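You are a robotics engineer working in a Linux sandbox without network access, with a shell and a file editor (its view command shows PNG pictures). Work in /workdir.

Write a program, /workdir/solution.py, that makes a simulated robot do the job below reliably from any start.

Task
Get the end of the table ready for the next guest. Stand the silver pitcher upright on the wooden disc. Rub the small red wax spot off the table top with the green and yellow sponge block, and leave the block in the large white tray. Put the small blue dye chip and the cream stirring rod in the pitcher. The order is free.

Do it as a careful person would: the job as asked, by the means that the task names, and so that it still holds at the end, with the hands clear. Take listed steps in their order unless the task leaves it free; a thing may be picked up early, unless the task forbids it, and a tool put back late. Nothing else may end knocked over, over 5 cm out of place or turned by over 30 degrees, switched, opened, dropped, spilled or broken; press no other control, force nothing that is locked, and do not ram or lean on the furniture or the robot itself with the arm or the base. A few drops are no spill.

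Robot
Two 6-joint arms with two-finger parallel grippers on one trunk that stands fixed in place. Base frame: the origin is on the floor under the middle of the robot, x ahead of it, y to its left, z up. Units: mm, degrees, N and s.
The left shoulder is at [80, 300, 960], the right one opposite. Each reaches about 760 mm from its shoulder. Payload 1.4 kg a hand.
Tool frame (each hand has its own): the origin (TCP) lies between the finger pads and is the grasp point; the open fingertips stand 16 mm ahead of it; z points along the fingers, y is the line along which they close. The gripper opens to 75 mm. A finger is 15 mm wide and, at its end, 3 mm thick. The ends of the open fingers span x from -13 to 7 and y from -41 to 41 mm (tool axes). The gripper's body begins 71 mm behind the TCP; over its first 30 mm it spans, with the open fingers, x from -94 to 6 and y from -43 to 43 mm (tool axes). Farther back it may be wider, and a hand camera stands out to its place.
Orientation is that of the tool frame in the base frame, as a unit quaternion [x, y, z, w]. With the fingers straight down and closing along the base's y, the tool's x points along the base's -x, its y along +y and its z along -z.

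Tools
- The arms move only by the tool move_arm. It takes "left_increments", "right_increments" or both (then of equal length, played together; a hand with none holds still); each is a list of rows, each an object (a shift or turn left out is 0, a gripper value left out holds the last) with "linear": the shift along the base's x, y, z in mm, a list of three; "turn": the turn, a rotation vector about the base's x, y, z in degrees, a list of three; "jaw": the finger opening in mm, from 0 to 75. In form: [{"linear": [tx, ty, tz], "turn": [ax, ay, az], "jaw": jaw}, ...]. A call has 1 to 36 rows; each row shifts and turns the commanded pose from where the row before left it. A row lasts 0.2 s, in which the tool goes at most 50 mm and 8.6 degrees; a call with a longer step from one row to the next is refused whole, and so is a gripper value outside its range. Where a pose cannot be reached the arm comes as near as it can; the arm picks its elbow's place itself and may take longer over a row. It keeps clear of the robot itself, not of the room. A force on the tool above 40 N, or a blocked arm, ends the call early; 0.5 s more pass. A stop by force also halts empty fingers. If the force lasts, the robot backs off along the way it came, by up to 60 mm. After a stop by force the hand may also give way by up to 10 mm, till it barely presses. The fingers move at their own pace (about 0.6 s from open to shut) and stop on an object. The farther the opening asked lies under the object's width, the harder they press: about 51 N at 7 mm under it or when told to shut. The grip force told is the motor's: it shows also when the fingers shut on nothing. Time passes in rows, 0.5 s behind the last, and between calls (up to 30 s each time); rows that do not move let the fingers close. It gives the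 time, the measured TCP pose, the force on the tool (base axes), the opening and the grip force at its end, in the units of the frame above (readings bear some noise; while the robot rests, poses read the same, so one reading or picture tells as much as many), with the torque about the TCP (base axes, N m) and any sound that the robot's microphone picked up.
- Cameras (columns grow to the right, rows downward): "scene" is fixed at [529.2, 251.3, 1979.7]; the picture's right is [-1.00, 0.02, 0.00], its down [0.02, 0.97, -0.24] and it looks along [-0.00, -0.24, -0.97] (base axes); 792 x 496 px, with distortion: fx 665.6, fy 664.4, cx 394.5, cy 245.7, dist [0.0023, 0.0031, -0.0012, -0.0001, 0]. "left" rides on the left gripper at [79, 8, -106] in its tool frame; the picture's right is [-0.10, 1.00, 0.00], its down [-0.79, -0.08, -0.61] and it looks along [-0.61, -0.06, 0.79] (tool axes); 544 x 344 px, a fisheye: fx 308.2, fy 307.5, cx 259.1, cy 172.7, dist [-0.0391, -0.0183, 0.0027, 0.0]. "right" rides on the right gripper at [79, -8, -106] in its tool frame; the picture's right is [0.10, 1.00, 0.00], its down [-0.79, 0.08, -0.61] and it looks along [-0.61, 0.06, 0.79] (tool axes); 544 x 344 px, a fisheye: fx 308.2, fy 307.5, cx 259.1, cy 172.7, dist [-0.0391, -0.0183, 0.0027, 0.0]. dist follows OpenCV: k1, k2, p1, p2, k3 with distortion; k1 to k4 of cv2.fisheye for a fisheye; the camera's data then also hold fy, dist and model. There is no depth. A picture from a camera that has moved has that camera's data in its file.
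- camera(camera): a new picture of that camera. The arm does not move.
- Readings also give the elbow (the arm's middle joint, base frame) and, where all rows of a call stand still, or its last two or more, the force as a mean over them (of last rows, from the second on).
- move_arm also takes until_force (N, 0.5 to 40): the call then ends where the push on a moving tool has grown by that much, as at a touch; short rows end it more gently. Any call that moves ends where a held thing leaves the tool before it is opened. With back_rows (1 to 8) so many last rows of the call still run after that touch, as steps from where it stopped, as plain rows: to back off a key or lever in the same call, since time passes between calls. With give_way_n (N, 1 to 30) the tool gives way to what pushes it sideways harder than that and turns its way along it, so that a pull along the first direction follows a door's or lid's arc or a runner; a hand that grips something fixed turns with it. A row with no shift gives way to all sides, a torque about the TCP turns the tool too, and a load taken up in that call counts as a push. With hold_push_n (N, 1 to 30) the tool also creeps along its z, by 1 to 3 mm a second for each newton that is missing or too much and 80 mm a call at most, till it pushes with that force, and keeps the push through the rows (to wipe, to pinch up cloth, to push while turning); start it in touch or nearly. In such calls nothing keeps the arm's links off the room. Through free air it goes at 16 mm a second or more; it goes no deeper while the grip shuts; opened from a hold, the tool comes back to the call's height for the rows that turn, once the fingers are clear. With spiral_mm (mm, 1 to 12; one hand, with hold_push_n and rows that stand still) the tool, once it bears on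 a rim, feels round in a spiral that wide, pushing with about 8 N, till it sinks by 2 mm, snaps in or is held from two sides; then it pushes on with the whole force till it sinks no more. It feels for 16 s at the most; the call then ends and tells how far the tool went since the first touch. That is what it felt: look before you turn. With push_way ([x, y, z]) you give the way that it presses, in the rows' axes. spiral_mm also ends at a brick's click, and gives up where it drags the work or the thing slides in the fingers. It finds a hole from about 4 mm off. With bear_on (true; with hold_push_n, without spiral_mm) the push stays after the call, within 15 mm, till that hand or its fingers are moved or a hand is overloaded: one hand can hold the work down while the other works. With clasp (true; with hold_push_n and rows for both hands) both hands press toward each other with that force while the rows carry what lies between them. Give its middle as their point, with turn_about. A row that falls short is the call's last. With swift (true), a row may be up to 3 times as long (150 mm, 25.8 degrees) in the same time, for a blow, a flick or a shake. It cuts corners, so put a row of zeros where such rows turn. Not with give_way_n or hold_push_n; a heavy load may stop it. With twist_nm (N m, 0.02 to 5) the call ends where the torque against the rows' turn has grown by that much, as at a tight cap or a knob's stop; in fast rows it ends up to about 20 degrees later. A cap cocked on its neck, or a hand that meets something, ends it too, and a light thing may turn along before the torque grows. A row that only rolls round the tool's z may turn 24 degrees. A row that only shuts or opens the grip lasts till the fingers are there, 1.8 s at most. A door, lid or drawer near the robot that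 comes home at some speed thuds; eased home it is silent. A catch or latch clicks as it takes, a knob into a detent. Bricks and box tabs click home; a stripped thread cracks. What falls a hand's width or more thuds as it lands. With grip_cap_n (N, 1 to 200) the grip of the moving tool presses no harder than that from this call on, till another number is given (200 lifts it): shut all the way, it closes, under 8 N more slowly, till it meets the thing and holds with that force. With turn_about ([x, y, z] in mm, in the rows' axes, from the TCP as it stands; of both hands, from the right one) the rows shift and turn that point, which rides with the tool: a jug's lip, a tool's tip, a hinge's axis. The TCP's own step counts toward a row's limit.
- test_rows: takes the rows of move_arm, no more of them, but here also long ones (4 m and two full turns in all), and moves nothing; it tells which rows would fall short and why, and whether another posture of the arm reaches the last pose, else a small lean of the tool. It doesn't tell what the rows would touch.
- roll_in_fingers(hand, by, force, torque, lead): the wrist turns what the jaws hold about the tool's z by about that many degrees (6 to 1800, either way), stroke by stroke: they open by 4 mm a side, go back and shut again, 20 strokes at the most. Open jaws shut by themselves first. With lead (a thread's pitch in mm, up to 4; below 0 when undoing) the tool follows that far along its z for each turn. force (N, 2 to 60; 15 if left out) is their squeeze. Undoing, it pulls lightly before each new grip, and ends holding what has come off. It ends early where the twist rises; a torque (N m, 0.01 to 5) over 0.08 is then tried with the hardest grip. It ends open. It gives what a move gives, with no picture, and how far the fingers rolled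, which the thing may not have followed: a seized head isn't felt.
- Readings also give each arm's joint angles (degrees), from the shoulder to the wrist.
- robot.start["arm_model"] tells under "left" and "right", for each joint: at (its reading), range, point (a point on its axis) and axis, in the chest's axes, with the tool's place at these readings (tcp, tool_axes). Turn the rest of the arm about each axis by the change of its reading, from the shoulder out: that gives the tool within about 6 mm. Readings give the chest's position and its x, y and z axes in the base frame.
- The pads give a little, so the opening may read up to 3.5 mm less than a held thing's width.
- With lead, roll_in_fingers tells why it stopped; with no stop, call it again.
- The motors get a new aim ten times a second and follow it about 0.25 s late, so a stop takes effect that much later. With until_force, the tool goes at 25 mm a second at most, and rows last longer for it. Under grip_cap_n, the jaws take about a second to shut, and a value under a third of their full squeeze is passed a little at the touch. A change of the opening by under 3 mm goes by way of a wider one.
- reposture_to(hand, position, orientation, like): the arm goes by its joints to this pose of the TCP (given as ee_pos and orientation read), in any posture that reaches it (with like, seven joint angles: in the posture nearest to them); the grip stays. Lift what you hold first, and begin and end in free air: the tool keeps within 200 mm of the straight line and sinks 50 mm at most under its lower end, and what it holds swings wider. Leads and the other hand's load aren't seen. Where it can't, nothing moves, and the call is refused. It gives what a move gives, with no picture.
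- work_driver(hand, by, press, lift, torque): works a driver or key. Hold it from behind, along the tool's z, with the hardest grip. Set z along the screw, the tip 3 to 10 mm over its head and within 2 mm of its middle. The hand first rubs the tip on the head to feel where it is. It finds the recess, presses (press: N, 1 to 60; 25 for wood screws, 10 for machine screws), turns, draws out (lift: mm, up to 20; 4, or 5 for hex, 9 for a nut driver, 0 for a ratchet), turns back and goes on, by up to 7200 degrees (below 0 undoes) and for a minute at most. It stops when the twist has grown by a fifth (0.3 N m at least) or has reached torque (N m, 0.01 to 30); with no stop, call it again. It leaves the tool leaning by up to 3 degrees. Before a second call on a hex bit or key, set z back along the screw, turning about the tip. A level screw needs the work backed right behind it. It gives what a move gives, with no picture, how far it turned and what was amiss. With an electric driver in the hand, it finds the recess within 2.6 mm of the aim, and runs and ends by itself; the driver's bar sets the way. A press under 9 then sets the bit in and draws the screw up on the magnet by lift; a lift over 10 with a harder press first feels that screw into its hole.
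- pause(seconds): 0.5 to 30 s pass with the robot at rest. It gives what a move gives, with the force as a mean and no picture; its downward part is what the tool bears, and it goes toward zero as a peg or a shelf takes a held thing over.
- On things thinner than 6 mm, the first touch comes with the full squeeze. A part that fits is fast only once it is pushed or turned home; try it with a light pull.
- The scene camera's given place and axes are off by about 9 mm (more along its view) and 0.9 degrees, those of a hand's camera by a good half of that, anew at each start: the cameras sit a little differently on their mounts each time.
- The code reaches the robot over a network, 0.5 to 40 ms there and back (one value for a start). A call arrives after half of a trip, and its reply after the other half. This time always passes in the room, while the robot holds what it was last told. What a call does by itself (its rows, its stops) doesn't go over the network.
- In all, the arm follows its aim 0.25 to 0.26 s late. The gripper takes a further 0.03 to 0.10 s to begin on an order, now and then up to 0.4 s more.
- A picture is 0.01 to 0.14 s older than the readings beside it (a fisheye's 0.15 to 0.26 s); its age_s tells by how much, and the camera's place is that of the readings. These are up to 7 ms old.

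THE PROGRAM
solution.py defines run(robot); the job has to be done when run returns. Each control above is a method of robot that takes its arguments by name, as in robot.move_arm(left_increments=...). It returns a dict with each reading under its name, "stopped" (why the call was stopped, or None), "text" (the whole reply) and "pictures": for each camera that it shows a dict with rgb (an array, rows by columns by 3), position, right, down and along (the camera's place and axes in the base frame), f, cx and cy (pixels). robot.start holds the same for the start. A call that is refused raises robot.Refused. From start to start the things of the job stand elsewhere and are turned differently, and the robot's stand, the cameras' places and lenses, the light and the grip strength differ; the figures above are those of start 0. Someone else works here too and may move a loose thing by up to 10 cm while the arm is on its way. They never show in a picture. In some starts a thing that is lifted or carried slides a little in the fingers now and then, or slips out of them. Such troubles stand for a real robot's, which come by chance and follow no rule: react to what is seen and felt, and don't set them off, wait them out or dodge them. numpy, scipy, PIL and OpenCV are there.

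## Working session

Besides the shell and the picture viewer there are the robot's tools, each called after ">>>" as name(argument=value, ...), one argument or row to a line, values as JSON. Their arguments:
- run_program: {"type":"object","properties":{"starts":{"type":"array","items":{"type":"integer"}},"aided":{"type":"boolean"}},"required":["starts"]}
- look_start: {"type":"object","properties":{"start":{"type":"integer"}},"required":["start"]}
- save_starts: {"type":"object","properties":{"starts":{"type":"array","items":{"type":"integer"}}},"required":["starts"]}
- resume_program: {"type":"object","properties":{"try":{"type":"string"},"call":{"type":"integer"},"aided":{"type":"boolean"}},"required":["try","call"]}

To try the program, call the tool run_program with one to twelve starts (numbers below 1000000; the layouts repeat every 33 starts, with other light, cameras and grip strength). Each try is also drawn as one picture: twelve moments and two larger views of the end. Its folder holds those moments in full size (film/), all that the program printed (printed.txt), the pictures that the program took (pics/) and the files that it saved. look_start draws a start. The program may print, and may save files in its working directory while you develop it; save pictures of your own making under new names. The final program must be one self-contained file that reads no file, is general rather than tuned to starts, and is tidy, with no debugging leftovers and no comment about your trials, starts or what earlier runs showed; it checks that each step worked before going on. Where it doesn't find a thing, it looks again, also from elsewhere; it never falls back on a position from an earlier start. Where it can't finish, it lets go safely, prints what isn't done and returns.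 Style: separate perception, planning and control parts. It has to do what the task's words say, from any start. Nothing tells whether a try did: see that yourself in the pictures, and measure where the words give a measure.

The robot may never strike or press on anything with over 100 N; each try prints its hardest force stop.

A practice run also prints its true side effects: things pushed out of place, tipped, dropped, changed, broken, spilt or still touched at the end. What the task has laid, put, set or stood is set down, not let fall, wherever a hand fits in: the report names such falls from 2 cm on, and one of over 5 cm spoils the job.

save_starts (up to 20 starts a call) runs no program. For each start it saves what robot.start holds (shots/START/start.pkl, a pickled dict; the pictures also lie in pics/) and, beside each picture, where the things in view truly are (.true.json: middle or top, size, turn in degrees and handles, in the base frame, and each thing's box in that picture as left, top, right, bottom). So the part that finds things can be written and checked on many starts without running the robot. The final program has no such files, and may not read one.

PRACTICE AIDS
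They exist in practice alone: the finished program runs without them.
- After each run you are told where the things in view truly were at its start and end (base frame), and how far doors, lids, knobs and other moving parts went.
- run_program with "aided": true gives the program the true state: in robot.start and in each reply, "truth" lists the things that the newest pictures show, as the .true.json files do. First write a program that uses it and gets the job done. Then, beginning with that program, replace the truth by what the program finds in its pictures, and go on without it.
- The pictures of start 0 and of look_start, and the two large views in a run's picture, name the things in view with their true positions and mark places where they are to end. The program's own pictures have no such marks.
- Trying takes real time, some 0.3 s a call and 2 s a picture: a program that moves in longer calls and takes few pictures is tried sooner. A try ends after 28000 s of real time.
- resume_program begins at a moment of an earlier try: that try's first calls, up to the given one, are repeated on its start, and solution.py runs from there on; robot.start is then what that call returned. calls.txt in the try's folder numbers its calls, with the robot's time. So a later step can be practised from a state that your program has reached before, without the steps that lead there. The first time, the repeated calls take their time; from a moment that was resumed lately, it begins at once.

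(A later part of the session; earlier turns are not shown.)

```bash
cd /workdir && cat parts/p1_see.py
```

```text
# ======================================================================================
# Perception: pictures, and searching them for things
# ======================================================================================

def colour_cues(rgb):
    """Per-pixel measures, each of which is higher on some thing than around it."""
    r, g, b = (rgb[..., i].astype(np.float32) for i in range(3))
    total = r + g + b + 60
    warm, red, light = (r - b) / total, (r - g) / total, np.log(r + g + 80)
    return {"wood": warm, "red": red, "light": light, "dark": -0.3 * light,
            "pale": 0.15 * np.log(b + 40) - 0.7 * warm,
            "green": (g - np.maximum(r, b)) / total,
            "blue": (b - np.maximum(r, g)) / total,
            "cream": 0.06 * light - red}


def white_balance(picture):
    """The gains that take a camera's colour cast out of the nearly grey parts of its picture."""
    rgb = picture["rgb"].reshape(-1, 3).astype(float)
    top = rgb.max(1)
    grey = rgb[(top > 60) & (top < 235) & (np.ptp(rgb, axis=1) < 0.2 * top)]
    return np.median(grey.mean(1, keepdims=True) / grey, 0) if len(grey) > 0.1 * len(rgb) else np.ones(3)


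class View:
    """A picture with its lens and the best estimate of where it was taken from."""

    def __init__(self, picture, gains=1.0):
        self.rgb = np.minimum(picture["rgb"] * gains + 0.5, 255).astype(np.uint8)
        self.cues = colour_cues(cv2.GaussianBlur(self.rgb.astype(np.float32), (0, 0), 0.6))
        self.focal = np.array([picture["f"], picture.get("fy", picture["f"])], float)
        self.centre = np.array([picture["cx"], picture["cy"]], float)
        self.fisheye = picture.get("model") == "fisheye"
        self.dist = np.append(picture.get("dist", []), np.zeros(5))
        u, _, vt = np.linalg.svd(np.stack([picture["right"], picture["down"], picture["along"]], 1))
        self.given = frame(picture["position"], u @ vt)
        self.pose = self.given
        self.hidden = np.zeros(self.rgb.shape[:2], np.uint8)

    @property
    def position(self):
        return self.pose[:3, 3]

    def pixels(self, points):
        """Where points of the base frame show in the picture."""
        return self.lens((points - self.position) @ self.pose[:3, :3])

    def lens(self, local):
        x, y, z, k = local[..., 0], local[..., 1], local[..., 2], self.dist
        if self.fisheye:
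            radius = np.hypot(x, y) + 1e-9
            t = np.minimum(np.arctan2(radius, z), 1.5)
            scale = t * (1 + k[0] * t ** 2 + k[1] * t ** 4 + k[2] * t ** 6 + k[3] * t ** 8) / radius
            a, b = x * scale, y * scale
        else:
            a, b = x / np.maximum(z, 1), y / np.maximum(z, 1)
            r2 = a * a + b * b
            scale = 1 + k[0] * r2 + k[1] * r2 ** 2 + k[4] * r2 ** 3
            a, b = (a * scale + 2 * k[2] * a * b + k[3] * (r2 + 2 * a * a),
                    b * scale + k[2] * (r2 + 2 * b * b) + 2 * k[3] * a * b)
        return np.stack([a, b], -1) * self.focal + self.centre

    @staticmethod
    def sample(image, pixels, outside=None):
        """An image's values at pixel positions."""
        pixels = np.asarray(pixels, np.float32)
        grid = pixels.reshape(-1, pixels.shape[-2], 2)
        border = cv2.BORDER_REPLICATE if outside is None else cv2.BORDER_CONSTANT
        values = cv2.remap(image, grid, None, cv2.INTER_LINEAR, borderMode=border, borderValue=outside or 0)
        return values.reshape(pixels.shape[:-1] + image.shape[2:])

    def shows(self, points):
        """Which points lie in the picture and not behind the robot."""
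        return self.sample(self.hidden, self.pixels(points), outside=1) == 0

    def hide(self, points, margin=0):
        """Marks what lies behind the convex hull of some points as hidden."""
        hull = cv2.convexHull(np.clip(self.pixels(points), -4000, 4000).astype(np.int32))
        cv2.fillConvexPoly(self.hidden, hull, 1)
        if margin:
            cv2.polylines(self.hidden, [hull], True, 1, 2 * margin)

    def without(self, hulls):
        """A copy in which some more is marked as hidden."""
        view = copy.copy(self)
        view.hidden = self.hidden.copy()
        for points in hulls:
            view.hide(points, 2)
        return view


class TopView:
    """A picture redrawn on a level plane: rows run along x, columns along y."""

    DIRECTIONS = 24

    def __init__(self, view, z, step, xs=(150, 1150), ys=(-800, 500)):
        self.view, self.step = view, step
        x, y = np.meshgrid(np.arange(*xs, step), np.arange(*ys, step), indexing="ij")
        self.points = np.stack([x, y, np.full(x.shape, z)], -1).astype(float)
        self.pixels = view.pixels(self.points).astype(np.float32)
        self.seen = view.sample(view.hidden, self.pixels, outside=1) == 0

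    def cue(self, name):
        return self.view.sample(self.view.cues[name], self.pixels)

    def edges(self, name, contrast, either_way=False):
        """For each outward direction, how surely a cue falls off that way (0 to 1)."""
        image = cv2.GaussianBlur(self.cue(name), (0, 0), max(0.6, 2.0 / self.step))
        gx, gy = np.gradient(image * (8.0 / self.step))
        size = np.hypot(gx, gy) + 1e-9
        strength = np.minimum(size / contrast, 1) * self.seen
        maps = []
        for angle in np.arange(self.DIRECTIONS) * 2 * np.pi / self.DIRECTIONS:
            cosine = -(gx * np.float32(np.cos(angle)) + gy * np.float32(np.sin(angle))) / size
            cosine = np.square(np.square(cosine if either_way else np.maximum(cosine, 0)))
            maps.append(cv2.dilate(strength * np.square(cosine), np.ones((2, 2), np.uint8)))
        return maps

    def outline_score(self, edges, outline, normals, yaw):
        """For each position, the mean edge response along an outline laid there."""
        axes = turn(2, yaw)[:2, :2]
        offsets = np.rint(outline @ axes.T / self.step).astype(int)
        bins = np.rint(heading(normals @ axes.T) * self.DIRECTIONS / 360).astype(int) % self.DIRECTIONS
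        rows, columns = self.seen.shape
        total = np.zeros((rows, columns), np.float32)
        for (i, j), k in zip(offsets, bins):
            if abs(i) < rows and abs(j) < columns:
                total[max(0, -i):rows - max(0, i), max(0, -j):columns - max(0, j)] += \
                    edges[k][max(0, i):rows + min(0, i), max(0, j):columns + min(0, j)]
        return total / len(outline)

    def best(self, score_at, yaws):
        """The highest of the score maps for some yaws: (score, x, y, yaw)."""
        found = []
        for yaw in yaws:
            score = score_at(yaw)
            index = np.unravel_index(np.argmax(score), score.shape)
            found.append((float(score[index]), *self.points[index][:2], yaw))
        return max(found)

    def blobs(self, mask):
        """The points of each connected patch of a mask."""
        count, labels = cv2.connectedComponents((mask & self.seen).astype(np.uint8))
        return [self.points[labels == i] for i in range(1, count)]


def along_polygon(corners, spacing, closed=True):
    """Evenly spaced points on an anticlockwise polygon, with their outward normals."""
    corners = np.asarray(corners, float)[:, :2]
    corners = np.vstack([corners, corners[:1]]) if closed else corners
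    sides = np.diff(corners, axis=0)
    ends = np.cumsum(np.linalg.norm(sides, axis=1))
    distance = np.arange(spacing / 2, ends[-1], spacing)
    index = np.searchsorted(ends, distance)
    tangent = unit(sides[index])
    return corners[index + 1] - tangent * (ends[index] - distance)[:, None], tangent[:, ::-1] * [1, -1]


def over_table(table, points, margin=0.0):
    local = (points - table[:3, 3]) @ table[:3, :3]
    return (local[..., 0] > margin) & (np.abs(local[..., 1]) < TABLE_WIDTH / 2 - margin)


def in_tray(tray, points, margin=0.0):
    local = np.abs((points - tray[:3, 3]) @ tray[:3, :3])
    return (local[..., 0] < TRAY_LENGTH / 2 - margin) & (local[..., 1] < TRAY_WIDTH / 2 - margin)


def window(table):
    """The x and y ranges that cover the robot's end of the table."""
    corners = place(table, box((-60, 850), (-TABLE_WIDTH / 2 - 100, TABLE_WIDTH / 2 + 100), (0,)))
    low, high = corners.min(0), corners.max(0)
    return (low[0], min(high[0], 1100)), (max(low[1], -850), min(high[1], 850))


def find_table(view):
    top = TopView(view, TABLE_Z, 6, (100, 1250), (-900, 700))
    edges, half = top.edges("wood", 0.06), TABLE_WIDTH / 2
    outline = along_polygon([[600, half], [0, half], [0, -half], [600, -half]], 25, closed=False)
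    score, x, y, yaw = top.best(lambda yaw: top.outline_score(edges, *outline, yaw), np.arange(-75, 75, 1.5))
    return standing(x, y, TABLE_Z, yaw) if score > 0.3 else None


def find_tray(view, table):
    top = TopView(view, TABLE_Z + TRAY_HEIGHT, 5, *window(table))
    edges = top.edges("pale", 0.05)
    outline = along_polygon(ring(TRAY_LENGTH, TRAY_WIDTH, 30, 0), 20)
    score, x, y, yaw = top.best(lambda yaw: top.outline_score(edges, *outline, yaw), np.arange(0, 180, 2))
    return standing(x, y, TABLE_Z, yaw) if score > 0.4 else None


def find_disc(view, table):
    """A round of wood that is paler than the table; nearly half of it may be hidden."""
    top = TopView(view, TABLE_Z + DISC_HEIGHT, 3, *window(table))
    outline = along_polygon(circle(DISC_RADIUS, 0), 8)
    wood, light, over = top.cue("wood"), top.cue("light"), over_table(table, top.points)
    if not (over & top.seen & (wood > 0.05)).any():
        return None
    unlike = top.seen & ((wood < 0.025) | (light < np.median(light[over & top.seen & (wood > 0.05)]) + 0.02))
    visible = top.outline_score([top.seen] * top.DIRECTIONS, *outline, 0)
    allowed = (cv2.blur(unlike.astype(np.float32), (27, 27)) < 0.25 * visible) & over & (visible > 0.5)
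    scores = allowed * top.outline_score(top.edges("light", 0.06), *outline, 0) / (0.5 + 0.5 * visible)
    score, x, y, _ = top.best(lambda yaw: scores, [0])
    return standing(x, y, TABLE_Z) if score > 0.45 else None


def handle_yaw(view, x, y, z):
    """Which way the dark handle points from a pitcher's axis: (contrast, yaw)."""
    yaws = np.arange(0, 360, 2.0)
    line = [[r, 0, HANDLE_Z[1] - 2] for r in np.linspace(PITCHER_LIP + 8, HANDLE_X[1] - 5, 8)]
    poses = standing(x, y, z, yaws)
    middle, left, right = (view.sample(view.cues["light"], view.pixels(place(poses, np.add(line, [0, dy, 0]))))
                           for dy in (0, 22, -22))
    score = (np.maximum(left, right) * 0.3 + np.minimum(left, right) * 0.7 - middle).mean(1)
    score = np.convolve(np.tile(score, 3), np.ones(3) / 3, "same")[len(yaws):2 * len(yaws)]
    return score.max(), yaws[np.argmax(score)]


def find_pitcher(view, table, support_z):
    top = TopView(view, TABLE_Z + TRAY_FLOOR + PITCHER_HEIGHT, 3, *window(table))
    edges = top.edges("light", 0.25, either_way=True)
    score = top.outline_score(edges, *along_polygon(circle(PITCHER_LIP - 2, 0), 7), 0)
    grey = (np.abs(top.cue("wood")) < 0.07) & top.seen
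    score *= (cv2.blur(grey.astype(np.float32), (27, 27)) > 0.6) & over_table(table, top.points, -40)
    found = []
    for _ in range(4):
        index = np.unravel_index(np.argmax(score), score.shape)
        point = top.points[index]
        z = support_z(point)
        point = point + (point - view.position) * (z + PITCHER_HEIGHT - point[2]) / (point[2] - view.position[2])
        contrast, yaw = handle_yaw(view, point[0], point[1], z)
        found.append((score[index] + 0.5 * min(contrast, 0.6), score[index], contrast, point[0], point[1], z, yaw))
        cv2.circle(score, (int(index[1]), int(index[0])), 5, 0, -1)
    _, rim, contrast, x, y, z, yaw = max(found)
    return standing(x, y, z, yaw) if rim > 0.4 and contrast > 0.12 else None


def find_jar(view, tray):
    x, y = tray[:2, 3]
    top = TopView(view, TABLE_Z + TRAY_FLOOR + JAR_HEIGHT, 2, (x - 260, x + 260), (y - 260, y + 260))
    edges = top.edges("light", 0.12)
    outer, normals = along_polygon(circle(JAR_RADIUS + 2.5, 0), 5)
    score = np.minimum(top.outline_score(edges, outer, -normals, 0),
                       top.outline_score(edges, outer - 6.5 * normals, normals, 0))
    score, x, y, _ = top.best(lambda yaw: score * in_tray(tray, top.points, 35), [0])
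    return standing(x, y, TABLE_Z + TRAY_FLOOR) if score > 0.4 else None


def long_axis(points):
    offsets = points[:, :2] - points[:, :2].mean(0)
    return heading(np.linalg.eigh(offsets.T @ offsets)[1][:, 1])


def coloured_patch(view, table, z, cue, level, areas, step=2.0):
    """The patch over the table that best shows a colour and has a fitting area."""
    top = TopView(view, z, step, *window(table))
    patches = [p for p in top.blobs((top.cue(cue) > level) & over_table(table, top.points, -35))
               if areas[0] < len(p) * step ** 2 < areas[1]]
    return max(patches, key=lambda p: view.sample(view.cues[cue], view.pixels(p)).mean() * len(p) ** 0.25,
               default=None)


def find_sponge(view, table, support_z):
    patch = coloured_patch(view, table, TABLE_Z + SPONGE_HEIGHT - 2, "green", 0.07, (3500, 8000))
    if patch is None:
        return None
    (x, y), (a, b), yaw = cv2.minAreaRect(patch[:, :2].astype(np.float32))
    return standing(x, y, support_z(patch.mean(0)), yaw if a > b else yaw + 90)


def find_chip(view, table, support_z):
    patch = coloured_patch(view, table, TABLE_Z + CHIP_HEIGHT - 4, "blue", 0.1, (120, 900), 1.5)
    if patch is None:
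        return None
    middle = patch.mean(0)
    return standing(middle[0], middle[1], support_z(middle), long_axis(patch))


def find_rod(view, table):
    top = TopView(view, TABLE_Z + ROD_AXIS_Z, 2.5, *window(table))
    edges = top.edges("cream", 0.03)
    x = np.linspace(-ROD_HALF + 5, ROD_HALF - 5, 16)
    radius = np.where(x > ROD_NECK, ROD_THICK, ROD_THIN)
    light = top.cue("light")
    creamy = (light > np.median(light) - 0.15) & (top.cue("wood") > 0.03)
    allowed = creamy & over_table(table, top.points, -10)

    def along(maps, side, yaw):
        return top.outline_score(maps, np.stack([x, side * radius], 1), np.tile([0.0, side], (len(x), 1)), yaw)

    def sides(yaw):
        return allowed * np.minimum(along(edges, 1, yaw), along(edges, -1, yaw)) * \
            along([creamy] * top.DIRECTIONS, 0, yaw)

    score, x0, y0, yaw = top.best(sides, np.arange(0, 360, 4))
    return slide_rod(view, standing(x0, y0, TABLE_Z, yaw)) if score > 0.4 else None


def slide_rod(view, pose):
    """Settles where along its line the rod lies, and which end is the thick one."""
    slides = np.arange(-70, 71, 2.0)
    x, y = np.meshgrid(np.arange(-110, 111, 2.0), np.arange(-14, 14.1, 1.0), indexing="ij")
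    inside = (np.abs(x) < ROD_HALF) & (np.abs(y) < np.where(x > ROD_NECK, ROD_THICK, ROD_THIN))
    shaft = place(pose, np.array([[v, 0, ROD_AXIS_Z] for v in range(-40, 41, 5)], float))
    colour = np.median(view.sample(view.rgb, view.pixels(shaft)), 0).astype(np.float32)
    tint = colour_cues(colour)
    candidates = [pose @ standing(s, 0, 0, flip) for flip in (0, 180) for s in slides]
    points = np.stack([x.ravel(), y.ravel(), np.full(x.size, ROD_AXIS_Z)], 1)
    pixels = view.pixels(place(np.array(candidates), points))
    unlike = sum(((view.sample(view.cues[name], pixels) - tint[name]) / spread) ** 2
                 for name, spread in (("red", 0.02), ("wood", 0.05), ("light", 0.25)))
    score = np.exp(-unlike / 2) @ (inside.ravel() - 0.35)
    return candidates[int(np.argmax(score))]


def find_leaning_rod(view, pitcher):
    """The rod in the pitcher, where it shows as a warm stripe against the grey inside."""
    yaw, tip_x, askew = box(np.arange(0, 360, 5), (-48, -36, -24), (-16, -8, 0, 8, 16)).T
    at_rim = frame((PITCHER_RADIUS, 0, 0))
    poses = pitcher @ standing(0, 0, 0, yaw) @ at_rim @ standing(0, 0, 0, askew) @ inverse(at_rim) @ leaning_rod(tip_x, 0)
    xs = np.arange(-70, ROD_HALF, 5.0)
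    axis = place(poses, rod_axis(xs))
    across = unit(np.cross(poses[:, None, :3, 0], axis - view.position)) * np.where(xs > ROD_NECK, 13, 9)[:, None]
    middle, left, right = (view.sample(view.cues["wood"], view.pixels(axis + side * across)) for side in (0, 1, -1))
    seen = (np.clip((middle - np.maximum(left, right) - 0.02) / 0.06, 0, 1) * view.shows(axis)
            * through_mouth(view, pitcher, axis)).sum(1) * 5
    return poses[np.argmax(seen)] if seen.max() > 25 else None


def through_mouth(view, pitcher, points):
    """Which points are in line with the pitcher's mouth."""
    rays = points - view.position
    at_rim = points + rays * (pitcher[2, 3] + PITCHER_HEIGHT - points[..., 2:]) / rays[..., 2:]
    return np.linalg.norm(at_rim[..., :2] - pitcher[:2, 3], axis=-1) < PITCHER_RADIUS


def find_sunken_chip(view, pitcher):
    """The pitcher's own pose if blue shows on its floor."""
    x, y, z = pitcher[:3, 3]
    top = TopView(view, z + CHIP_HEIGHT, 1.5, (x - 70, x + 70), (y - 70, y + 70))
    patches = top.blobs((top.cue("blue") > 0.1) & through_mouth(view, pitcher, top.points))
    return pitcher if any(len(patch) * top.step ** 2 > 40 for patch in patches) else None


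def redness(view, table):
    """A view of the table top, and how much redder each of its points is than the wood."""
    top = TopView(view, TABLE_Z, 1.5, *window(table))
    red, wood = top.cue("red"), top.cue("wood")
    on_table = over_table(table, top.points, 4) & top.seen
    excess = red - 0.4 * wood
    return top, (excess - np.median(excess[on_table & (wood > 0.1)])) * on_table


def find_wax(view, table):
    """The points of the largest red spot on the table top."""
    top, excess = redness(view, table)
    return max((p for p in top.blobs(excess > 0.05) if 60 < len(p) * top.step ** 2 < 5000), key=len, default=None)


def red_patches(view, table, middle):
    """The points of each patch, however small, that shows red as far around a place as rubbing can spread wax."""
    top, excess = redness(view, table)
    near = np.linalg.norm(top.points - middle, axis=-1) < 95
    red = excess > np.clip(cv2.blur(excess, (31, 31)) + 0.02, 0.02, 0.05)
    return [patch for patch in top.blobs(red & near) if len(patch) * top.step ** 2 > 10]
```

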